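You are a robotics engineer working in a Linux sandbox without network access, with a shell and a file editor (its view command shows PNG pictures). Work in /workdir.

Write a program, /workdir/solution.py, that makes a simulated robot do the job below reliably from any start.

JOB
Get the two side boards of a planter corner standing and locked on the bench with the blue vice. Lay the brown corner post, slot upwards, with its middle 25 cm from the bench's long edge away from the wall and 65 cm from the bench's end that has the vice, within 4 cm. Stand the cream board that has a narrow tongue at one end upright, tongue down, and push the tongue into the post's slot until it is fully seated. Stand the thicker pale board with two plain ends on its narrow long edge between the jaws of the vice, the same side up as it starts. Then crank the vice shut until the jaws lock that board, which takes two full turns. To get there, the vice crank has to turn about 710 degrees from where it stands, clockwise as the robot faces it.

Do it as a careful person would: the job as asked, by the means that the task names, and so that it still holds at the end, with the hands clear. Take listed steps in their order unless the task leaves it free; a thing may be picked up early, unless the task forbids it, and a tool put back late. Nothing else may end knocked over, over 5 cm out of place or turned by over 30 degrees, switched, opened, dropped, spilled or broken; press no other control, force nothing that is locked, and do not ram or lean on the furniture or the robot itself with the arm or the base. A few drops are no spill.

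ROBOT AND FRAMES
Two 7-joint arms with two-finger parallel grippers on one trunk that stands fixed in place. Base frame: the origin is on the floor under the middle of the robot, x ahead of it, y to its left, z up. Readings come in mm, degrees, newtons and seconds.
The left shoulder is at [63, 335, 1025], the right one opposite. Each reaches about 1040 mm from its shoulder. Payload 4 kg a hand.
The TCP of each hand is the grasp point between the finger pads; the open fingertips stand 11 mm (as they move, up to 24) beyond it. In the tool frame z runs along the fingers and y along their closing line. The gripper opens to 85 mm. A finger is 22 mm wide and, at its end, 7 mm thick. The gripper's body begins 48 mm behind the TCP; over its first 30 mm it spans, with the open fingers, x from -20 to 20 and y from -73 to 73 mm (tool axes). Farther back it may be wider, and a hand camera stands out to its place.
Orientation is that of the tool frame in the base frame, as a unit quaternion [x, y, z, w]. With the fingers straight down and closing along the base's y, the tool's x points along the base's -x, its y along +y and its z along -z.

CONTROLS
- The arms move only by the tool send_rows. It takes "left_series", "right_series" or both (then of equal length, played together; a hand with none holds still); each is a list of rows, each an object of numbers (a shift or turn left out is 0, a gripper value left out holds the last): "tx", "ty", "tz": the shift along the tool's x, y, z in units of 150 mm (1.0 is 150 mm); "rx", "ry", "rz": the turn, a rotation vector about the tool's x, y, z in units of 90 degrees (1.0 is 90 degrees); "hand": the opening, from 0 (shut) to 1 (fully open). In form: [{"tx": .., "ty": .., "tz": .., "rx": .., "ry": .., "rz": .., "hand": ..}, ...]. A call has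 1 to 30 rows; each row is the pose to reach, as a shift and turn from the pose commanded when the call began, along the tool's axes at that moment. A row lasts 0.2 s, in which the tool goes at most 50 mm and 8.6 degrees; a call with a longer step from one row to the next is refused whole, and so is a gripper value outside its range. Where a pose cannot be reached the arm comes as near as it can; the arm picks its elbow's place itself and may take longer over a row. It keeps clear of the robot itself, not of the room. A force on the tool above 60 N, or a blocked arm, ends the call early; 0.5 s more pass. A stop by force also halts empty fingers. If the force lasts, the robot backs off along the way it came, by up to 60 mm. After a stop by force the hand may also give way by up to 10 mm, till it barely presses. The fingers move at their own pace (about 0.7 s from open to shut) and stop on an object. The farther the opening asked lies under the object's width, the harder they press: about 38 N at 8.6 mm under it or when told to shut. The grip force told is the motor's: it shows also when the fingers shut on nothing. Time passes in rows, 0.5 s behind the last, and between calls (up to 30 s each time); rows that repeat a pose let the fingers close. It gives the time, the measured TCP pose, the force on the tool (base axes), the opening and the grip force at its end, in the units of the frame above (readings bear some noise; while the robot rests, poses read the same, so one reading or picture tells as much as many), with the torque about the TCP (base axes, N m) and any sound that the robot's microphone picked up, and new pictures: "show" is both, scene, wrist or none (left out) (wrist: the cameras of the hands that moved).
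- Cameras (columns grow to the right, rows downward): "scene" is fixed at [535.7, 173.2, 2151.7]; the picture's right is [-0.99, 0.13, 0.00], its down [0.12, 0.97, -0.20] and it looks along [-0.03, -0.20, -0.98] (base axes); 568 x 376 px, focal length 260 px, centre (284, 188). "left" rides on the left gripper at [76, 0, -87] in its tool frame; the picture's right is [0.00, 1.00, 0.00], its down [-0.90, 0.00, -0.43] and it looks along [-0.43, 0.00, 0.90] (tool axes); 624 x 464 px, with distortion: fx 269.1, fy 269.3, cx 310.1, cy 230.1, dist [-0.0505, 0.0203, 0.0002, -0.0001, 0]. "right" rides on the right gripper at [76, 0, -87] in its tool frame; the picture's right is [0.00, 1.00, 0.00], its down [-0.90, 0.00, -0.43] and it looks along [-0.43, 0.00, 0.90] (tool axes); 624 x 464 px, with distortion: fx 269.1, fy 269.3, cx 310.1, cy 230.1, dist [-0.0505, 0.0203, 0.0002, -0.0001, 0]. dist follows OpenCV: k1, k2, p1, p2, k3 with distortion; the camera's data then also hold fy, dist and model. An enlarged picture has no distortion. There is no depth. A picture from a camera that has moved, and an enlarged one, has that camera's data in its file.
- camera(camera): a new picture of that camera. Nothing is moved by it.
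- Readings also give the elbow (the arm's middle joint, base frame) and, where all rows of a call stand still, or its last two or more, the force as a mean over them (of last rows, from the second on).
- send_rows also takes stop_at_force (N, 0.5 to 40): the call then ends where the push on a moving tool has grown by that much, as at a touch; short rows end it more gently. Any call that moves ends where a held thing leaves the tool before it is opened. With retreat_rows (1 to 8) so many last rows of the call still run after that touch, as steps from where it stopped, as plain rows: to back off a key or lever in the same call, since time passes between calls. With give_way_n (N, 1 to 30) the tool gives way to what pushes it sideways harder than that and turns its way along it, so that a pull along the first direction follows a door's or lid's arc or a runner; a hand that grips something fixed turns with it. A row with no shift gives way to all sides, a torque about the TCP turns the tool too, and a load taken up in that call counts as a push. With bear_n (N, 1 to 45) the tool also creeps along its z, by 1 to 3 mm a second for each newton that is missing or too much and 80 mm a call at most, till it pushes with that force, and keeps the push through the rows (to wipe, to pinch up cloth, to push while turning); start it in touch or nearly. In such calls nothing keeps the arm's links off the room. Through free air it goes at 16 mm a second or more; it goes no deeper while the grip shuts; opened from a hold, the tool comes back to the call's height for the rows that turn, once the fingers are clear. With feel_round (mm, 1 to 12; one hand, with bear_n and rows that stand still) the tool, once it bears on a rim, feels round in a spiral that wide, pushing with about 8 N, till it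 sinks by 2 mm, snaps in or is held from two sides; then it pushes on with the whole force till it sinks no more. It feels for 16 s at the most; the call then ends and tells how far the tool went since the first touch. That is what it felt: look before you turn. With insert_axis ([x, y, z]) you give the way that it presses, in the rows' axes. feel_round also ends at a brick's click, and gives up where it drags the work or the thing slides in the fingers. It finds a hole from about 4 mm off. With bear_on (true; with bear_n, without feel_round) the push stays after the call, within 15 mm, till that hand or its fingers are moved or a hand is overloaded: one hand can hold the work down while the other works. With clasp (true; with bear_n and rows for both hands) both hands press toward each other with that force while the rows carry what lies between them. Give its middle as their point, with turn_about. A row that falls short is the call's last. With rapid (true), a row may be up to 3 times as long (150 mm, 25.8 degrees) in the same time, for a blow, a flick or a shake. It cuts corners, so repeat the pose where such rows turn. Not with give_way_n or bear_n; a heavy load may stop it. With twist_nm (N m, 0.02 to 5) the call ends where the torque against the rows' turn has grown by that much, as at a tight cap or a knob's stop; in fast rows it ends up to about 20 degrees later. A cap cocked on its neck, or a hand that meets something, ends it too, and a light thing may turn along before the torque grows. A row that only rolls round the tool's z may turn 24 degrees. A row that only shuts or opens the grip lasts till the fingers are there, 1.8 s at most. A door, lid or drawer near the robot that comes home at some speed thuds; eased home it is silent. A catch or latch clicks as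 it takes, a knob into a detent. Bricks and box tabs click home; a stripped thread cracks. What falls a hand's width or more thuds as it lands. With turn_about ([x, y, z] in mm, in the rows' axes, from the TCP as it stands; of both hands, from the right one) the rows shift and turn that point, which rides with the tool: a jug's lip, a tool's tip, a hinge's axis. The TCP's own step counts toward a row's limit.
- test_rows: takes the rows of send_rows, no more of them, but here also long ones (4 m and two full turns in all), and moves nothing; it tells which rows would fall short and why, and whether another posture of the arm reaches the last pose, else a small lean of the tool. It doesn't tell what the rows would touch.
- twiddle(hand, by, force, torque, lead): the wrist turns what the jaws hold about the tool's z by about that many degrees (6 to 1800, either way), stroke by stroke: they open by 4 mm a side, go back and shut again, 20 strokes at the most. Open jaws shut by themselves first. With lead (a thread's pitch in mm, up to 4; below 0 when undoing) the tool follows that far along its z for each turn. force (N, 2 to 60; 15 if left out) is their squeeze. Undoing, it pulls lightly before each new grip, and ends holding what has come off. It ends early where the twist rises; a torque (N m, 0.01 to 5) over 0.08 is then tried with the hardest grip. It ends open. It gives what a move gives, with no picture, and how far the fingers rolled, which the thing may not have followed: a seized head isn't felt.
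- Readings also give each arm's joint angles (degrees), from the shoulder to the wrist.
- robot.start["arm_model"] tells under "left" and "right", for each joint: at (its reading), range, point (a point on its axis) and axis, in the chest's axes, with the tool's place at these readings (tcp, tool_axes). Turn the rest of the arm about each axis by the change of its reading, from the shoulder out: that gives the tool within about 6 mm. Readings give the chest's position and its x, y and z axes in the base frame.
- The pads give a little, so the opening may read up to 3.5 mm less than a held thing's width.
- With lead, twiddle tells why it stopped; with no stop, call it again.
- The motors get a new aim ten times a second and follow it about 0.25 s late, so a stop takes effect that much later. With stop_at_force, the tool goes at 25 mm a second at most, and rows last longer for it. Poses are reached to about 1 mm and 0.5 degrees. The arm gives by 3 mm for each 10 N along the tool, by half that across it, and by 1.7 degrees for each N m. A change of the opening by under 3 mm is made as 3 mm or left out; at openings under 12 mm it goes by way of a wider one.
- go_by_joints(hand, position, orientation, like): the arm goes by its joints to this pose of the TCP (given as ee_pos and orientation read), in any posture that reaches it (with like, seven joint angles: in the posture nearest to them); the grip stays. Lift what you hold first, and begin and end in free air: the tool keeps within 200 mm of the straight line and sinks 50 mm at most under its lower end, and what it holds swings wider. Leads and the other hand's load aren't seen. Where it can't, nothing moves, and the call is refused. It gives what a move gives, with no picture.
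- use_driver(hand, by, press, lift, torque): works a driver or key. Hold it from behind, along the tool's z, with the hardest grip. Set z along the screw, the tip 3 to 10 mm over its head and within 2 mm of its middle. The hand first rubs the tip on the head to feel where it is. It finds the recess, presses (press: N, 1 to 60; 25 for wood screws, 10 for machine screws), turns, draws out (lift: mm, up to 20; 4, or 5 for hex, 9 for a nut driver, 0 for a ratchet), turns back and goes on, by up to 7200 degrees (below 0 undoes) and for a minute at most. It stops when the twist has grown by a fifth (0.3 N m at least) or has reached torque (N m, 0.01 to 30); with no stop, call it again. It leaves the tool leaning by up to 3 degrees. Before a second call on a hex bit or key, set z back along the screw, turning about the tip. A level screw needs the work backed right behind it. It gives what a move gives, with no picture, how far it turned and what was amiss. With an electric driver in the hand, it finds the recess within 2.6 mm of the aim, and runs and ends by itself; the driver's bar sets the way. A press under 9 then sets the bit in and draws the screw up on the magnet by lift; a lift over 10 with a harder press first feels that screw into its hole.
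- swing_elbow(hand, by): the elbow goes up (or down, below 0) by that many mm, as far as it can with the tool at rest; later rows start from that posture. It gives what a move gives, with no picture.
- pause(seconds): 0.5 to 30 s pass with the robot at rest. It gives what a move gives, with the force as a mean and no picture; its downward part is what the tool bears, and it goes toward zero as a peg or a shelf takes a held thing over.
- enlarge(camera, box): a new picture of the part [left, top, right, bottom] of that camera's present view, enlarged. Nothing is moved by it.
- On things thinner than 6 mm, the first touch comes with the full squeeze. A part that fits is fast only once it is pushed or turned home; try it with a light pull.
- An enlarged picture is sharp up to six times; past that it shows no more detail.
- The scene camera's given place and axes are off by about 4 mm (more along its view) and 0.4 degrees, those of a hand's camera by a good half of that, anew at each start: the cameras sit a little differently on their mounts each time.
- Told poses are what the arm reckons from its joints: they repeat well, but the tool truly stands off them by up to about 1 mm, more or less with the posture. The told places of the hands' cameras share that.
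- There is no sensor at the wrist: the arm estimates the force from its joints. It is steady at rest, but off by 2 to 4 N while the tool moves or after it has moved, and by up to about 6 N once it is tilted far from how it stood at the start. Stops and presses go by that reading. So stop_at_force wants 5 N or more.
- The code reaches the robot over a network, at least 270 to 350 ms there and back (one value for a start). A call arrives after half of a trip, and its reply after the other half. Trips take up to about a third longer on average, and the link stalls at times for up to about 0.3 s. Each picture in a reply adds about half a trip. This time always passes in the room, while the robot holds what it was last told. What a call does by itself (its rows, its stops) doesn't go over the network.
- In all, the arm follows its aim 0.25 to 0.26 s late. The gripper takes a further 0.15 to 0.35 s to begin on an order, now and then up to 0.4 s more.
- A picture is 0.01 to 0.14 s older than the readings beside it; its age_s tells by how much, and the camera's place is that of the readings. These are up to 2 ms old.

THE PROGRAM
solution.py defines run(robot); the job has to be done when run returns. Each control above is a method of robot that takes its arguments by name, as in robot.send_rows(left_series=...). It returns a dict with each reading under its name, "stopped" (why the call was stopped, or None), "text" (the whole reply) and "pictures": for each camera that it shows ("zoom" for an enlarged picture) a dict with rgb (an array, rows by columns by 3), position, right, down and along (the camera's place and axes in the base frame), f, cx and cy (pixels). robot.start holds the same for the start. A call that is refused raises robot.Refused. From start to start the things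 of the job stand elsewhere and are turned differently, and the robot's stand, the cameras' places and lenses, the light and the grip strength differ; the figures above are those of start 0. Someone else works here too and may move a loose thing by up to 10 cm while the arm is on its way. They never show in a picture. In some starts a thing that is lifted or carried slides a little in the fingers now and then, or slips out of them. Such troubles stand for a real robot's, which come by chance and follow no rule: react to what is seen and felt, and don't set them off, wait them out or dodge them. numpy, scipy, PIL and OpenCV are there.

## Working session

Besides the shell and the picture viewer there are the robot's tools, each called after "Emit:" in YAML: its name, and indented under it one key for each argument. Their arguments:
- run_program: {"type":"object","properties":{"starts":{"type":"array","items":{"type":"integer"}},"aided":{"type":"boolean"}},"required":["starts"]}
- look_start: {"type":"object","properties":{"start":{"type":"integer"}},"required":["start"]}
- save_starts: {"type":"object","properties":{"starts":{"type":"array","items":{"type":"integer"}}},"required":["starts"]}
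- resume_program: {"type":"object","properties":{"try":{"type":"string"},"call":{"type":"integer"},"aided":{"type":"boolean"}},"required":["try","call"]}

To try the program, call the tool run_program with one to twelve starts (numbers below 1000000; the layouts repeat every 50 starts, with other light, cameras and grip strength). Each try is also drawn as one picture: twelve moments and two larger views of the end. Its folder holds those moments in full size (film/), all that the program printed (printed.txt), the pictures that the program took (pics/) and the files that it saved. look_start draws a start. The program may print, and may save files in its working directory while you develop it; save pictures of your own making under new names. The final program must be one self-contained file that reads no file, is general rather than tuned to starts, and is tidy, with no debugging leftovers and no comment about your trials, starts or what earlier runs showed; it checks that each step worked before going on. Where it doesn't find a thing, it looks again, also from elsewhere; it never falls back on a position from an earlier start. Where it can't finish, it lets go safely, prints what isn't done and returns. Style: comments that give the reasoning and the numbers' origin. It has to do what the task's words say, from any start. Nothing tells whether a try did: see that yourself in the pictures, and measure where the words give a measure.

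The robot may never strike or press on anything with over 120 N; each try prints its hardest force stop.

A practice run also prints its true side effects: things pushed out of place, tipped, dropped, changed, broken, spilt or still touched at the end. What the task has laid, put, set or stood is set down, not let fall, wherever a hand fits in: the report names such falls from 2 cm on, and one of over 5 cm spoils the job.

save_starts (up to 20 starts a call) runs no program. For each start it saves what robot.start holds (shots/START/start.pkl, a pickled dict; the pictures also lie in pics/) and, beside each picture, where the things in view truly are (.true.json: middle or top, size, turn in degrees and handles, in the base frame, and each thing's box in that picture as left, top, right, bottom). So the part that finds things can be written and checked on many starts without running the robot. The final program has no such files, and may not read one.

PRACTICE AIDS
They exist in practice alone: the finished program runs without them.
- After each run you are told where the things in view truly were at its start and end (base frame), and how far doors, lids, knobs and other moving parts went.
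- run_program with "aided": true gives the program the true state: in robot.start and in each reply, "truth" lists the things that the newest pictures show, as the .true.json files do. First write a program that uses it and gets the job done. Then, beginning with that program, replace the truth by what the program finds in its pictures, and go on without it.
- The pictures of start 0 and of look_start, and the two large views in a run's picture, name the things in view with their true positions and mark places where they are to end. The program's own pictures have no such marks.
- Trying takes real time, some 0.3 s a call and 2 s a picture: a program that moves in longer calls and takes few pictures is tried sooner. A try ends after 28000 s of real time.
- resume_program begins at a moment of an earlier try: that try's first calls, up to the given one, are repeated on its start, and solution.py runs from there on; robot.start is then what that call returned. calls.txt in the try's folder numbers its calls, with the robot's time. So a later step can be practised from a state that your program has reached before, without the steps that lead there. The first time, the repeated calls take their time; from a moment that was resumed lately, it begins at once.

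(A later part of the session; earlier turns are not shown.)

```bash
cd /workdir; cat src/p0_head.py src/p1_geom.py src/p2_things.py
```

```text
"""Set up the planter corner: lay the post, seat the tongued board, clamp the plain board.

All poses are 4x4 matrices in the robot's base frame; lengths are mm and angles degrees.
"""
import contextlib
import functools
import heapq
import itertools
from dataclasses import dataclass, replace

import cv2
import numpy as np
from scipy import fft, ndimage
from scipy.spatial.transform import Rotation


# ---------------------------------------------------------------------------- geometry

BEVEL = 2.0     # of the boards' edges


def shift(x=0.0, y=0.0, z=0.0):
    pose = np.eye(4)
    pose[:3, 3] = x, y, z
    return pose


def turn(x=0.0, y=0.0, z=0.0):
    """The turn by the rotation vector (x, y, z)."""
    pose = np.eye(4)
    pose[:3, :3] = cv2.Rodrigues(np.radians([float(x), float(y), float(z)]))[0]
    return pose


def invert(pose):
    inverse = np.eye(4)
    inverse[:3, :3] = pose[:3, :3].T
    inverse[:3, 3] = -pose[:3, :3].T @ pose[:3, 3]
    return inverse


def apply(pose, points):
    return np.asarray(points, float) @ pose[:3, :3].T + pose[:3, 3]


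def apply_each(poses, points):
    """The points under each of a stack of poses."""
    return points @ poses[:, :3, :3].transpose(0, 2, 1) + poses[:, None, :3, 3]


def stack(rotations, places):
    poses = np.tile(np.eye(4), (len(places), 1, 1))
    poses[:, :3, :3], poses[:, :3, 3] = rotations.as_matrix(), places
    return poses


def place_of(pose):
    return pose[:3, 3]


def turn_of(pose):
    return Rotation.from_matrix(pose[:3, :3]).as_rotvec(degrees=True)


def heading(vector):
    return np.degrees(np.arctan2(vector[1], vector[0]))


def wrap(angle, period=360.0):
    return (angle + period / 2) % period - period / 2


def shortfall(value, enough):
    return np.maximum(0, 1 - value / enough)


def apart(a, b):
    """Distance and angle between two poses."""
    cosine = (np.sum(a[:3, :3] * b[:3, :3]) - 1) / 2
    return np.linalg.norm(a[:3, 3] - b[:3, 3]), np.degrees(np.arccos(np.clip(cosine, -1, 1)))


def line(a, b, step=30.0, angle=7.0):
    """Evenly spaced poses after a, up to b, at most step and angle apart.

    The turn is split into one about the vertical and the rest, so a level y axis (the line
    along which the fingers close) stays level all the way.
    """
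    yaw = wrap(heading(b[:, 1]) - heading(a[:, 1]))
    rest = turn_of(invert(turn(z=yaw) @ a) @ b)
    turned = np.linalg.norm(a[:3, :3] @ rest + (0, 0, yaw))
    count = max(1, int(np.ceil(max(apart(a, b)[0] / step, turned / angle))))
    poses = []
    for share in np.arange(1, count + 1) / count:
        poses.append(turn(z=yaw * share) @ a @ turn(*rest * share))
        poses[-1][:3, 3] = place_of(a) + share * (place_of(b) - place_of(a))
    return poses


def through(poses, step=30.0, angle=7.0):
    return [pose for a, b in zip(poses, poses[1:]) for pose in line(a, b, step, angle)]


def box_edges(box):
    """The twelve edges of a box (x0, x1, y0, y1, z0, z1)."""
    corners = list(itertools.product(box[0:2], box[2:4], box[4:6]))
    return [(corners[i], corners[i | bit]) for i in range(8) for bit in (1, 2, 4) if not i & bit]


def bevel_edges(box, bevel):
    """Both rims of the bevel on each edge of a box, and the normals of the facets that meet there."""
    middle = np.reshape(box, (3, 2)).mean(1)
    for edge in np.array(box_edges(box), float):
        first, second = [normal for normal in np.diag(np.sign(edge.mean(0) - middle)) if normal.any()]
        yield (*edge - bevel * second, first, first + second)
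        yield (*edge - bevel * first, second, first + second)


class Shape:
    """A rigid thing: boxes that fill it, and marks along the edges by which a camera knows it."""

    def __init__(self, boxes, edges=None, spacing=6.0):
        boxes = np.array(boxes, float)
        self.low, self.high = boxes[:, 0::2], boxes[:, 1::2]
        self.size = self.high.max(0) - self.low.min(0)
        marks = []
        for a, b, *facets in edges or [edge for box in boxes for edge in box_edges(box)]:
            length = np.linalg.norm(np.subtract(b, a))
            direction = np.subtract(b, a) / length
            # Corners are rounded and blurred, so the marks keep 3 mm away from them.
            marks += [(a + step * direction, direction, *(facets or np.zeros((2, 3))))
                      for step in np.linspace(3, length - 3, int(np.ceil(length / spacing)) + 1)]
        self.marks, self.mark_directions, *self.facets = np.transpose(marks, (1, 0, 2))

    def mark_weights(self, eye, which=slice(None)):
        """How clearly each mark should show from an eye in the thing's frame; 0 if it is hidden."""
        marks = self.marks[which]
        first, second = ((normals[which] * (eye - marks)).sum(-1) > 0 for normals in self.facets)
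        # A bevel's rim is plain to see on the outline, and faint between two facets in view.
        bevelled = self.facets[0].any()
        weights = np.where(first & second, 0.3, first | second) if bevelled else 1.0
        return weights * ~self.cuts(eye, marks, -BEVEL if bevelled else -0.4)

    def skin(self):
        """Points all over the surface, less than half the thinnest board apart."""
        skin = []
        for low, high in zip(self.low, self.high):
            points = np.array(list(itertools.product(
                *(np.linspace(a, b, int((b - a) // 14) + 2) for a, b in zip(low, high)))))
            skin.append(points[((points == low) | (points == high)).any(1)])
        return np.vstack(skin)

    def distance(self, pose, points):
        """Each point's distance from the thing; below zero inside it."""
        local = apply(invert(pose), points).T
        distance = np.full(len(points), np.inf)
        for low, high in zip(self.low, self.high):
            beyond = np.maximum(low[:, None] - local, local - high[:, None])
            outside = np.sqrt((np.maximum(beyond, 0) ** 2).sum(0))
            distance = np.minimum(distance, outside + np.minimum(beyond.max(0), 0))
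        return distance

    def cuts(self, starts, ends, grow):
        """Whether the thing, grown all round, cuts each of these lines in its own frame."""
        starts, rays = starts[..., None, :], (ends - starts)[..., None, :] + 1e-9
        a, b = (self.low - grow - starts) / rays, (self.high + grow - starts) / rays
        enter, leave = np.minimum(a, b).max(-1), np.maximum(a, b).min(-1)
        return ((enter < leave) & (enter > 0) & (enter < 1)).any(-1)

    def hides(self, pose, eye, points, grow):
        return self.cuts(apply(invert(pose), eye), apply(invert(pose), points), grow)

    def half_height(self, pose):
        """For a shape about its middle: how far it reaches down in a pose, or in each of a stack."""
        return np.abs(pose[..., 2, :3]) @ self.size / 2


def rectangle(x0, x1, y0, y1, z):
    corners = [(x0, y0, z), (x1, y0, z), (x1, y1, z), (x0, y1, z)]
    return list(zip(corners, corners[1:] + corners[:1]))


# ---------------------------------------------------------------------------- the things
# Sizes were measured in close pictures from several sides. Where things stand is found anew
# in every run.

BENCH_Z = 850.0
BENCH_DEPTH = 750.0
BENCH_LENGTH = 2000.0
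# The bench, about the corner of its top by the vice: x toward the wall, y along the front edge.
BENCH = Shape([(0, BENCH_DEPTH, 0, BENCH_LENGTH, -BENCH_Z, 0)],
              [((0, 0, 0), (0, 1300, 0)), ((0, 0, 0), (BENCH_DEPTH, 0, 0))])

# The parts, each about the middle of its bounding box, x along its length and z up as it
# first lies. The slot is in the post's top; the tongue is at the cream board's +x end.
POST_BOX = (-150, 150, -40, 40, -32.5, 32.5)
SLOT_RIM = rectangle(-20, 20, -10, 10, 32.5)
POST = Shape([POST_BOX], box_edges(POST_BOX) + 2 * SLOT_RIM)
SLOT = Shape([POST_BOX], [((-90, y, 32.5), (90, y, 32.5)) for y in (-40, 40)] + 4 * SLOT_RIM, spacing=3.0)
SHOULDER = 61.0
TONGUE_TIP = 99.0
BOARD_BOX = (-99, SHOULDER, -28, 28, -15, 15)
TONGUE_BOX = (SHOULDER, TONGUE_TIP, -20, 20, -10, 10)
TONGUED = Shape([BOARD_BOX, TONGUE_BOX], [*bevel_edges(BOARD_BOX, BEVEL), *bevel_edges(TONGUE_BOX, BEVEL)], 4.0)
PLAIN_BOX = (-130, 130, -22.5, 22.5, -35, 35)
PLAIN = Shape([PLAIN_BOX], [*bevel_edges(PLAIN_BOX, BEVEL)])
# How their tops differ from the bench in light, red and yellow (see View).
COLOURS = {POST: (0.02, 0.075, 0.055), TONGUED: (0.28, -0.055, -0.09), PLAIN: (0.24, -0.045, -0.065)}
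NAMES = {POST: "post", TONGUED: "tongued board", PLAIN: "plain board"}

# The open vice, about the point of the bench top under the middle of its gap, x along the
# screw and away from the crank.
VICE_BED = 50.0
VICE_TOP = 107.0
VICE_BASE = (-130, 102, -78, 78, 0, VICE_BED)
FIXED_LINER = (32.5, 42.5, -84, 84, VICE_BED, VICE_TOP)
MOVING_LINER = (-42.5, -32.5, -84, 84, VICE_BED, VICE_TOP)
JAWS = [(42.5, 103, -79, 79, VICE_BED, VICE_TOP - 3), (-66, -42.5, -79, 79, VICE_BED, VICE_TOP - 3)]
SCREW = [(-130, -106, -27, 27, VICE_BED, 100), (-169, -66, -14, 14, 61, 89)]
VICE = Shape([VICE_BASE, FIXED_LINER, MOVING_LINER, *JAWS, *SCREW],
             [edge for box in (VICE_BASE, FIXED_LINER, MOVING_LINER, *JAWS) for edge in box_edges(box)])

# The crank, in the vice's frame: its axis' height, its radius, and all that its arm sweeps.
CRANK_Z = 75.0
CRANK_RADIUS = 85.0
CRANK_SWEEP = Shape([(-181, -131, -100, 100, CRANK_Z - 100, CRANK_Z + 100)])
HANDLE_WIDTH = 24.0


def handle_pose(vice, angle):
    """The middle of the handle, with the crank turned that far clockwise from the top."""
    return vice @ shift(-221, 0, CRANK_Z) @ turn(x=angle) @ shift(z=CRANK_RADIUS) @ turn(x=-angle)


def fingertip(opening):
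    """How far the fingertips stand beyond the TCP.

    They ride on 57 mm links: 11 mm when open and 24 mm at most, as the gripper's data say.
    """
    return np.sqrt(57.0 ** 2 - (opening / 2 - 5.8) ** 2) - 32.6


@functools.lru_cache(maxsize=None)
def fingers(opening):
    """Both fingers in the tool frame: plate, its thicker back, and the links that carry it."""
    half, tip = opening / 2, fingertip(opening)
    finger = [(-11, 11, half, half + 7, tip - 38, tip),
              (-8, 8, half + 7, half + 13, tip - 38, tip - 7),
              (-18, 18, half, half + 32, -48, tip - 38)]
    return Shape(finger + [(x0, x1, -y1, -y0, z0, z1) for x0, x1, y0, y1, z0, z1 in finger])


# The rest of the hand, from the gripper's data and a picture taken by the other hand.
OPEN = 85
CAMERA_PLACE = (76, 0, -87)
PALM_BOXES = [(-20, 20, -74, 74, -92, -48), (-38, 38, -38, 38, -165, -92), (-56, -38, -18, 18, -120, -82)]
PALM = Shape(PALM_BOXES)
HAND = Shape(PALM_BOXES + [(38, 102, -25, 25, -125, -82)])      # with its camera

# What a hand camera sees of the open fingers: the dark pad's rim and the grey plate behind it.
FINGER_EDGES = [((11, 44.5, -25), (11, 44.5, 11)), ((11, 49.5, -25), (11, 49.5, 11)),
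                ((-11, 42.5, -25), (-11, 42.5, 11)), ((-11, 42.5, 11), (11, 42.5, 11)),
                ((11, 41, 9), (11, 51, 9)), ((11, 43, -25), (11, 51, -25))]
FINGERTIPS = Shape([(-11, 11, 42.5, 49.5, -25, 11), (-11, 11, -49.5, -42.5, -25, 11)],
                   [*FINGER_EDGES, *np.multiply(FINGER_EDGES, (1, -1, 1))], spacing=1.5)
```

```bash
cd /workdir; cat src/p3_vision.py src/p4_world.py
```

```text
# ---------------------------------------------------------------------------- vision

def contrast_along_rows(colours):
    """Change of colour per pixel. Woods differ less in hue than in light, so hue counts double."""
    return np.linalg.norm((colours[:, 2:] - colours[:, :-2]) * (0.5, 1.0, 1.0), axis=2)


def camera_pose(picture):
    pose = shift(*picture["position"])
    axes = np.array([picture["right"], picture["down"], picture["along"]], float).T
    pose[:3, :3] = Rotation.from_matrix(axes).as_matrix()
    return pose


class View:
    """One picture with its camera.

    Colours are kept as logarithms, so that exposure and colour cast only add constants:
    light (brightness), red (red over green) and yellow (green over blue).
    """

    def __init__(self, picture, correction=np.eye(4), blinds=()):
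        self.pose = camera_pose(picture) @ correction
        self.eye = place_of(self.pose)
        self.focal = np.array([picture["f"], picture.get("fy", picture["f"])])
        self.centre = np.array([picture["cx"], picture["cy"]]) - 0.5
        self.distortion = picture.get("dist", np.zeros(5))
        self.blinds = list(blinds)
        rgb = np.log(cv2.GaussianBlur(np.float32(picture["rgb"]), (0, 0), 0.7) + 8)
        self.colour = np.dstack([rgb.mean(2), rgb[..., 0] - rgb[..., 1], rgb[..., 1] - rgb[..., 2]])
        self.extent = np.array(self.colour.shape[1::-1])
        self.grain = np.median(contrast_along_rows(self.colour))

    def move(self, by):
        self.pose = shift(*by) @ self.pose
        self.eye = place_of(self.pose)

    def project(self, points):
        local = apply(invert(self.pose), points)
        x, y = np.moveaxis(local[..., :2] / np.maximum(local[..., 2:], 1e-3), -1, 0)
        k1, k2, p1, p2, k3 = self.distortion
        r2 = np.minimum(x * x + y * y, 9.0)
        gain = 1 + r2 * (k1 + r2 * (k2 + r2 * k3))
        bent = np.stack([x * gain + 2 * p1 * x * y + p2 * (r2 + 2 * x * x),
                         y * gain + 2 * p2 * x * y + p1 * (r2 + 2 * y * y)], -1)
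        return np.clip(self.centre + self.focal * bent, -1e4, 1e4)

    def sees(self, points, others=()):
        """Whether each point is in the picture, and not behind the hand or the other things."""
        pixels = self.project(points)
        seen = ((pixels > 2) & (pixels < self.extent - 3)).all(1)
        for shape, pose in [*self.blinds, *others]:
            seen[seen] = ~shape.hides(pose, self.eye, points[seen], 2.0)
        return seen

    def sample(self, pixels):
        pixels = np.float32(pixels)
        return cv2.remap(self.colour, pixels[..., 0], pixels[..., 1], cv2.INTER_LINEAR,
                         borderMode=cv2.BORDER_REPLICATE)

    def from_above(self, grid, height, others=()):
        """The colours on a level plane over the grid's cells, and which cells are seen."""
        points = grid.points + (0, 0, height)
        seen = self.sees(points.reshape(-1, 3), others).reshape(points.shape[:2])
        return self.sample(self.project(points)), seen


class Grid:
    """Square cells on a level plane: rows along the frame's x, columns along its y."""

    def __init__(self, frame, x0, x1, y0, y1, cell):
        self.frame = frame @ shift(x0, y0)
        self.cell = cell
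        self.x, self.y = np.meshgrid(np.arange(x0, x1, cell), np.arange(y0, y1, cell), indexing="ij")
        self.points = apply(frame, np.dstack([self.x, self.y, 0 * self.x]))

    def indices(self, points):
        return apply(invert(self.frame), points)[:, :2].T / self.cell


def best_matches(grid, image, seen, pattern, radius, yaws, count):
    """Slide and turn a pattern over an image; return the best (score, pose), well apart.

    pattern(x, y) gives a list of (mask, weight); the score is the weighted sum of the image's
    means over the masks. Each mask has to be at least one third in sight.
    """
    half = int(radius // grid.cell)
    x, y = np.mgrid[half:-half - 1:-1, half:-half - 1:-1] * grid.cell
    rows, columns = seen.shape
    padded = [fft.next_fast_len(size + half) for size in seen.shape]
    # One convolution gives both sums: the image's in its real part, the sight's in the other.
    spectrum = fft.fft2(np.complex64((image + 1j) * seen), padded)
    best, best_yaw = np.full(seen.shape, -9.0), np.zeros(seen.shape)
    for yaw in yaws:
        c, s = np.cos(np.radians(yaw)), np.sin(np.radians(yaw))
        score = np.zeros(seen.shape)
        for mask, weight in pattern(c * x + s * y, c * y - s * x):
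            sums = fft.ifft2(spectrum * fft.fft2(np.float32(mask / mask.sum()), padded))
            sums = sums[half:half + rows, half:half + columns]
            score += np.where(sums.imag > 1 / 3, weight * sums.real / np.maximum(sums.imag, 0.1), -9.0)
        best_yaw[score > best] = yaw
        best = np.maximum(best, score)
    matches = []
    for _ in range(count):
        cell = np.unravel_index(best.argmax(), best.shape)
        matches.append((best[cell], grid.frame @ shift(*np.multiply(cell, grid.cell))
                        @ turn(z=best_yaw[cell])))
        best[np.hypot(grid.x - grid.x[cell], grid.y - grid.y[cell]) < 60] = -9.0
    return matches


def within(x, y, box, grow=0.0):
    return (x > box[0] - grow) & (x < box[1] + grow) & (y > box[2] - grow) & (y < box[3] + grow)


@dataclass
class Fit:
    pose: np.ndarray
    support: float      # share of the marks in sight that lie on an edge of the picture
    ends: float         # the same for the crosswise edges; NaN if none are in sight
    in_sight: float     # share of the marks facing the camera that the picture shows


def edge_profiles(view, pixels, normals, reach):
    """Contrast per pixel across each mark, from -reach to +reach, averaged along the edge."""
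    tangents = normals[:, ::-1] * (1, -1)
    across = pixels[:, None] + np.arange(-reach - 1, reach + 2)[:, None] * normals[:, None]
    colours = np.mean([view.sample(across + k * tangents[:, None]) for k in (-3, -1.5, 0, 1.5, 3)], 0)
    return contrast_along_rows(colours)


def trial_offsets(slopes, size):
    """Some 8000 offsets up to size that move the marks in even steps; and that step, in pixels.

    slopes holds how each freedom moves each mark. Freedoms often do nearly the same, as
    depth and tilt do, so the grid follows their principal directions.
    """
    directions = np.linalg.svd(slopes, full_matrices=False)[2]
    extents = size * np.abs(directions).sum(1)
    sweeps = extents * np.percentile(np.abs(slopes @ directions.T), 97, axis=0)
    step = 0.7
    while np.prod(2 * np.ceil(sweeps / step) + 1) > 8000:
        step *= 1.1
    halves = np.ceil(sweeps / step).astype(int)
    axes = [np.arange(-half, half + 1) * extent / max(half, 1) for half, extent in zip(halves, extents)]
    trials = np.reshape(np.meshgrid(*axes), (len(axes), -1)).T @ directions
    return trials[np.abs(trials).max(1) <= 1.1 * size], step


def fit_edges(view, shape, pose, spans, others=(), pivot=None):
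    """Move a shape until its edges lie on the picture's.

    spans tells how far it may be off along and about the axes of pivot (by default level axes
    through its middle); 0 holds that freedom fixed. Three ever finer searches over the first
    three freedoms find the right edges, and least squares then gets below a pixel.
    """
    spans = np.array(spans, float)
    free = np.flatnonzero(spans)
    pivot = shift(*place_of(pose)) if pivot is None else pivot
    offset = np.zeros(len(free))

    def moved(values):
        six = np.zeros(6)
        six[free] = values * spans[free]
        return pivot @ shift(*six[:3]) @ turn(*six[3:]) @ invert(pivot) @ pose

    for size in (1.0, 0.45, 0.2, 0, 0, 0):
        now = moved(offset)
        clarity = shape.mark_weights(apply(invert(now), view.eye))
        seen = (clarity > 0) & view.sees(apply(now, shape.marks), others)
        if seen.sum() < 12:
            return Fit(pose, 0.0, 0.0, 0.0)
        marks, directions, counts = shape.marks[seen], shape.mark_directions[seen], clarity[seen]
        pixels = view.project(apply(now, marks))
        tangents = view.project(apply(now, marks + directions)) - pixels
        normals = tangents[:, ::-1] * (1, -1) / (np.linalg.norm(tangents, axis=1)[:, None] + 1e-9)
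        slopes = np.array([((view.project(apply(moved(offset + 0.01 * unit), marks)) - pixels)
                            * normals).sum(1) / 0.01 for unit in np.eye(len(free))]).T
        reach = int(np.clip(size * np.abs(slopes[:, :3]).sum(1).max(), 0, 110)) + 6
        contrast = edge_profiles(view, pixels, normals, reach)
        # An edge is a crest of the contrast that stands well above the picture's grain. It counts
        # less beside a higher crest, as a bevel's inner rim does beside the outline.
        crests = (contrast ** 2 / (contrast ** 2 + (2.5 * view.grain) ** 2)
                  * (contrast >= ndimage.maximum_filter1d(contrast, 3, axis=1)))
        rank = np.sqrt(contrast / (ndimage.maximum_filter1d(contrast, 15, axis=1) + 1e-9))
        rows = np.arange(len(pixels))
        if size:
            trials, step = trial_offsets(slopes[:, :3], size)
            kernel = np.maximum(0, 1 - np.abs(np.arange(-12, 13)) / (step + 1.3))
            votes = ndimage.grey_dilation(crests * rank, structure=kernel[None] - 1, mode="constant").clip(0)
            columns = np.rint(trials @ slopes[:, :3].T).astype(int) + reach
            scores = votes[rows, columns.clip(0, 2 * reach)] @ counts / counts.sum()
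            # Where the edges leave a choice, the given pose is the likelier one.
            offset[:3] += trials[np.argmax(scores - 0.02 * np.linalg.norm(offset[:3] + trials, axis=1))]
            continue
        nearness = np.exp(-0.5 * (np.arange(-reach, reach + 1) / 1.5) ** 2)
        peak = (crests * nearness)[:, 1:-1].argmax(1) + 1
        before, at, after = (contrast[rows, peak + k] for k in (-1, 0, 1))
        errors = peak - reach + np.clip((after - before) / (2 * (2 * at - before - after) + 1e-9), -.5, .5)
        weights = counts * crests[rows, peak] / (1 + errors ** 2) ** 2
        # Neighbouring marks share their errors, hence the firm pull back to the given pose.
        normal = slopes.T @ (weights[:, None] * slopes) + 4 * np.eye(len(free))
        offset += np.linalg.solve(normal, slopes.T @ (weights * errors) - 4 * offset)
    hits, crosswise = crests[rows, peak] * (np.abs(errors) < 1.5), counts * (np.abs(directions[:, 0]) < 0.5)
    ends = hits @ crosswise / (crosswise.sum() + 1) if crosswise.sum() > 4 else np.nan
    return Fit(moved(offset), hits @ counts / counts.sum(), ends, counts.sum() / clarity.sum())


def level(spread, angle):
    """The spans of a thing that lies on the bench."""
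    return spread, spread, 0, 0, 0, angle


def best_of(found):
    """The most credible of some (match score, fit), or None if none is credible.

    On the right thing, score and support both lie near 0.85. A fit that is partly out of
    sight has had fewer chances to fail, so it counts less.
    """
    def credit(pair):
        score, fit = pair
        return (min(score, 1) + fit.support) / 2 * min(1, 0.6 + fit.in_sight / 2)

    best = max(found, key=credit, default=None)
    return best[1] if best and credit(best) > 0.5 and best[1].support > 0.55 and best[1].ends > 0.4 else None


def find_vice(view, grid, others=()):
    """Search the grid for the blue body with its two wooden stripes."""
    colour, seen = view.from_above(grid, VICE_TOP - 10, others)

    def pattern(x, y):
        liners = within(x, y, FIXED_LINER, 2) | within(x, y, MOVING_LINER, 2)
        body = within(x, y, VICE_BASE) & ~within(np.abs(x), y, FIXED_LINER, 8)
        around = within(x, y, VICE_BASE, 30) & ~within(x, y, VICE_BASE, 6)
        return [(liners & (np.abs(y) < 50), 0.3), (around, 0.7), (body, -1.0)]

    # The body is 0.46 bluer than the bench. A side face in view draws the match sideways, by
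    # up to half the vice's height.
    warmth = (colour[..., 1] + colour[..., 2]) / 0.46
    return best_of([(score, fit_edges(view, VICE, pose, (15, 55, 0, 0, 0, 5), others, pivot=pose))
                    for score, pose in best_matches(grid, warmth, seen, pattern, 220,
                                                    range(-90, 91, 5), 3) if score > 0.4])


def find_crank(views, vice):
    """The crank's angle from the top: where a warm stripe shows the wooden handle in all views."""
    angles = np.arange(-180, 180, 2.0)
    total = np.zeros(len(angles))
    for view in views:
        for k, angle in enumerate(angles):
            axis = apply(handle_pose(vice, angle), np.outer(np.linspace(-30, 30, 12), (1, 0, 0)))
            across = np.cross(vice[:3, 0], axis[0] - view.eye)
            offsets = np.outer((-22, -17, -7, 0, 7, 17, 22), across / np.linalg.norm(across))
            points = axis + offsets[:, None]
            if view.sees(points[3]).all():
                warmth = view.sample(view.project(points))[..., 1:].sum(2).mean(1)
                total[k] += warmth[2:5].mean() - max(warmth[:2].mean(), warmth[5:].mean())
    # The handle is about 0.2 warmer than the floor or the robot behind it.
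    return angles[total.argmax()] if total.max() > 0.1 else None


def bench_colour(view, bench, others=()):
    """The bare wood fills most of any view of the bench top, so it is the median there."""
    colour, seen = view.from_above(Grid(bench, 20, BENCH_DEPTH - 100, 20, 1400, 10.0), 0, others)
    return np.median(colour[seen], 0) if seen.any() else np.zeros(3)


def likeness(part, off):
    """How much each difference from the bench's colour looks like a part's top, from 0 to 1.

    Shade changes the light but hardly the hue, so the light counts a quarter. Overexposure
    changes how far a colour lies from the bench's, but little in which direction.
    """
    wanted, found = np.multiply(COLOURS[part], (0.25, 1, 1)), off * (0.25, 1, 1)
    along = found @ wanted / np.linalg.norm(wanted)
    cosine = along / (np.linalg.norm(found, axis=2) + 1e-6)
    return np.clip(along / np.linalg.norm(wanted) / 0.8, 0, 1) * np.clip((cosine - 0.6) * 4, 0, 1)


def find_part(view, part, bench, grid, others):
    """Search the grid for a part that lies as it should."""
    length, width, height = part.size
    colour, seen = view.from_above(grid, height, others)
    alike = likeness(part, colour - bench_colour(view, bench, others))

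    def pattern(x, y):
        x, y = np.abs(x) - length / 2, np.abs(y) - width / 2
        return [((x < 0) & (y < 0), 1.0), ((x < 0) & (y > 6) & (y < 30), -0.5),
                ((x > 6) & (x < 30) & (y < 0), -0.5)]

    fits = []
    for score, pose in best_matches(grid, alike, seen, pattern, length / 2 + 40, range(0, 180, 6), 3):
        for end in (0, 180) if part is TONGUED else (0,):
            guess = pose @ shift(z=height / 2) @ turn(z=end)
            if score > 0.3:
                fits.append((score, fit_edges(view, part, guess, (30, 25, 0, 0, 0, 7), others, guess)))
    return best_of(fits)


class Evidence:
    """A view, prepared for scoring thousands of poses of a part at once, each from 0 to 1."""

    def __init__(self, view, part, bench, others):
        self.view, self.part = view, part
        pixels = np.dstack(np.meshgrid(*map(np.arange, view.extent)))
        rays = np.dstack([(pixels - view.centre) / view.focal, np.ones(pixels.shape[:2])])
        self.seen = view.sees(apply(view.pose, 500 * rays.reshape(-1, 3))).reshape(pixels.shape[:2])
        self.alike = likeness(part, view.colour - bench_colour(view, bench, others))
        # Edges are what fit_edges takes for one, here in hundredths of the picture's grain.
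        colour = np.float32(view.colour * (0.5, 1, 1) * 100 / view.grain)
        dx, dy = (cv2.Sobel(colour, cv2.CV_32F, *order) / 4 for order in ((1, 0), (0, 1)))
        edges = cv2.Canny(np.int16(dx), np.int16(dy), 200, 350, L2gradient=True) > 0
        across = np.degrees(np.arctan2(2 * (dx * dy).sum(2), (dx * dx - dy * dy).sum(2))) / 2
        self.edge_distances = np.array([
            ndimage.distance_transform_edt(~edges | (np.abs(wrap(across + 90 - along, 180)) > 20))
            for along in range(0, 180, 15)])

    def cells(self, pixels):
        columns, rows = np.moveaxis(np.rint(pixels).astype(int).clip(0, self.view.extent - 1), -1, 0)
        return rows, columns

    def colour(self, middle_lines):
        """How well the colour fits just over the part's middle line. What is not seen counts 0.4."""
        cells = self.cells(self.view.project(middle_lines + (0, 0, self.part.size.min() / 2)))
        return np.where(self.seen[cells], self.alike[cells], 0.4).mean(1)

    def outline(self, poses, reach):
        """How near some 90 marks are to edges that run their way, within reach pixels."""
        part, view = self.part, self.view
        which = slice(None, None, len(part.marks) // 90 | 1)
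        weights = part.mark_weights((view.eye - poses[:, None, :3, 3]) @ poses[:, :3, :3], which)
        pixels = view.project(apply_each(poses, part.marks[which]))
        runs = view.project(apply_each(poses, part.marks[which] + part.mark_directions[which])) - pixels
        ways, cells = np.rint(heading(np.moveaxis(runs, -1, 0)) / 15).astype(int) % 12, self.cells(pixels)
        hits = np.where(self.seen[cells], shortfall(self.edge_distances[(ways, *cells)], reach), 0.3)
        return (hits * weights).sum(1) / weights.sum(1)


class PoseSearch:
    """Finds a part in any pose: leaning on something, lying on top of it, rolled over or on end."""

    def __init__(self, views, part, bench, others):
        self.evidence = [Evidence(view, part, bench, others) for view in views]
        self.part, self.others = part, others
        self.random = np.random.default_rng(0)

    def score(self, poses, reach):
        """With no reach, by colour alone. A pose inside another thing or the bench loses half."""
        lines = apply_each(poses, np.outer(np.linspace(-0.4, 0.4, 7), (self.part.size[0], 0, 0)))
        points = lines.reshape(-1, 3)
        room = np.min([points[:, 2] - BENCH_Z, *(shape.distance(pose, points) for shape, pose in self.others)], 0)
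        scores = [0.3 * each.colour(lines) + (0.7 * each.outline(poses, reach) if reach else 0)
                  for each in self.evidence]
        return np.mean(scores, 0) - shortfall(room.clip(0), 8).reshape(len(poses), -1).mean(1) / 2

    def guesses(self, near, count=150000):
        """The likeliest of many poses round a point. Most rest on the bench with a face nearly up."""
        random = self.random
        pitch = random.uniform(-90, 90, count) * random.choice((0, 0.5, 1), count)
        roll = 90 * random.integers(4, size=count) + random.uniform(-45, 45, count) * random.choice((0, 0, 1), count)
        poses = stack(Rotation.from_euler("ZYX", np.c_[random.uniform(0, 360, count), pitch, roll], degrees=True),
                      near + random.normal(0, 90, (count, 3)))
        poses[:, 2, 3] = BENCH_Z + self.part.half_height(poses) + random.uniform(-40, VICE_TOP + 10, count).clip(0)
        for reach, keep in ((0, 6000), (12, 200)):
            poses = poses[np.argsort(-self.score(poses, reach))[:keep]]
        return poses

    def refine(self, poses, reaches):
        """Let each pose climb by ever smaller random steps, halving the field; the best, and its score."""
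        for reach in reaches:
            brood = int(np.clip(2400 / len(poses), 16, 100))
            for _ in range(4):
                sizes = reach * self.random.uniform(0.1, 1.2, (len(poses) * brood, 1))
                sizes[::brood] = 0
                turns, shifts = self.random.normal(size=(2, len(sizes), 3)) * sizes
                # A turn about the part's length moves its edges far less than the other turns do.
                trials = poses.repeat(brood, 0) @ stack(Rotation.from_rotvec(turns * (2, 0.6, 0.6), True), shifts)
                scores = self.score(trials, reach).reshape(-1, brood)
                poses = trials[scores.argmax(1) + brood * np.arange(len(poses))]
            poses = poses[np.argsort(-scores.max(1))[:(len(poses) + 1) // 2]]
        return poses[0], scores.max()


# ---------------------------------------------------------------------------- the world

class Clutter:
    """Whatever else stands on the bench: the space that no view has shown to be empty."""

    CELL = 10.0
    LEVELS = np.arange(0, 270, 10.0)

    def __init__(self, bench):
        self.grid = Grid(bench, -100, BENCH_DEPTH + 150, -100, 1600, self.CELL)
        self.on_top = within(self.grid.x, self.grid.y, (0, BENCH_DEPTH, 0, BENCH_LENGTH), -15)
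        self.bench = bench
        self.empty = np.zeros((*self.grid.x.shape, len(self.LEVELS)), bool)
        self.sheet = np.zeros_like(self.on_top)
        self.solid = self.field = None

    def carve(self, view, known):
        """Mark as empty what lies between the camera and bare wood, or a known thing."""
        colour, seen = view.from_above(self.grid, 0)
        off = colour - bench_colour(view, self.bench, known)
        points = self.grid.points.reshape(-1, 3)
        # The yellow sheet lies flat. Nothing else of its colour holds a 150 mm square.
        yellow = seen & (off[..., 2] > 0.25)
        sheet = ndimage.binary_propagation(ndimage.binary_opening(yellow, np.ones((15, 15))), mask=yellow)
        self.sheet |= sheet
        explained = ndimage.binary_dilation(sheet, iterations=2) | ~self.on_top
        for shape, pose in known:
            explained |= shape.hides(pose, view.eye, points, 10).reshape(seen.shape)
        # Grey things differ from the wood by 0.08 in hue and black ones by 1 in light. A shaded
        # side differs by half as much, which counts only next to a clear difference. Knots and
        # spots of paint are under 30 mm wide.
        clear = (np.hypot(off[..., 1], off[..., 2]) > 0.045) | (off[..., 0] < -0.6)
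        clear = ndimage.binary_opening(clear & seen & ~explained, np.ones((3, 3)))
        faint = (off[..., 1] + off[..., 2] < -0.02) & ~explained
        covered = ndimage.binary_dilation(clear, iterations=10, mask=faint)
        bare = seen & self.on_top & ~ndimage.binary_closing(covered, iterations=3) & ~covered
        for k, height in enumerate(self.LEVELS):
            stretch = (view.eye[2] - BENCH_Z) / max(view.eye[2] - BENCH_Z - height, 1)
            cells = self.grid.indices(view.eye + (points - view.eye) * stretch)
            self.empty[..., k] |= ndimage.map_coordinates(bare, cells, order=0).reshape(bare.shape)
        # Things stand on the bench and overhang by a plug's length at most.
        feet = ndimage.binary_opening(~self.empty[..., 0] & self.on_top, np.ones((3, 3)))
        solid = ~self.empty & ndimage.binary_dilation(feet, iterations=4)[..., None]
        solid[self.sheet, 0] = True
        solid[self.grid.x > BENCH_DEPTH] = True     # the wall
        self.solid = np.pad(solid, ((0, 0), (0, 0), (0, 12)))
        self.field = None

    def distance(self, points):
        if self.field is None:
            self.field = (ndimage.distance_transform_edt(~self.solid) - 1) * self.CELL
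        cells = [*self.grid.indices(points), (points[:, 2] - BENCH_Z) / self.CELL]
        return ndimage.map_coordinates(self.field, cells, order=1, mode="nearest")


class World:
    """Where the things are, or would be after some step, and which parts came there by a fall."""

    def __init__(self, clutter, poses, fallen=()):
        self.clutter = clutter
        self.poses = poses
        self.fallen = set(fallen)

    def __getitem__(self, shape):
        return self.poses[shape]

    def after(self, shape, pose):
        return World(self.clutter, {**self.poses, shape: pose}, self.fallen - {shape})

    def around(self, *left_out):
        """The things on the bench that can hide another, as (shape, pose)."""
        return [(shape, pose) for shape, pose in self.poses.items()
                if shape in (VICE, *NAMES) and shape not in left_out]

    def distance(self, points, ignore=()):
        distance = self.clutter.distance(points)
        for shape, pose in self.poses.items():
            if shape not in ignore:
                distance = np.minimum(distance, shape.distance(pose, points))
        return distance

    def gaps(self, shape, poses, ignore=()):
        """The room that a shape has at each of these poses."""
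        points = apply_each(np.array(poses), shape.skin)
        return self.distance(points.reshape(-1, 3), ignore).reshape(len(poses), -1).min(1)

    def gap(self, shape, poses, ignore=()):
        return self.gaps(shape, poses, ignore).min()


def on_bench(part, pose):
    """Whether a part rests on the bench with one of its faces."""
    return np.abs(pose[2, :3]).max() > 0.9999 and abs(pose[2, 3] - part.half_height(pose) - BENCH_Z) < 1


def lies_flat(part, pose):
    return on_bench(part, pose) and abs(pose[2, 0]) < 0.5


def lies_well(part, pose):
    """As at the start. The tongued board is as good on its back or on an edge."""
    return lies_flat(part, pose) and (part is TONGUED or pose[2, 2] > 0.5)


def laid_flat(part, pose):
    """The part at the same place on the bench, with its length level and its z axis up."""
    yaw = heading(pose[:, 0]) if abs(pose[2, 0]) < 0.9 else heading(pose[:, 1]) - 90
    return shift(*pose[:2, 3], BENCH_Z + part.size[2] / 2) @ turn(z=yaw)


def settled(part, pose):
    """The pose made exact if it is, within the search's errors, one that rests on the bench."""
    axis = np.abs(pose[2, :3]).argmax()
    if abs(pose[2, axis]) < np.cos(np.radians(7)) or pose[2, 3] - part.size[axis] / 2 > BENCH_Z + 8:
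        return pose
    righting = np.degrees(np.cross(pose[:3, axis] / pose[2, axis], (0, 0, 1)))
    exact = turn(*righting) @ pose
    exact[:3, 3] = *pose[:2, 3], BENCH_Z + part.size[axis] / 2
    return exact
```

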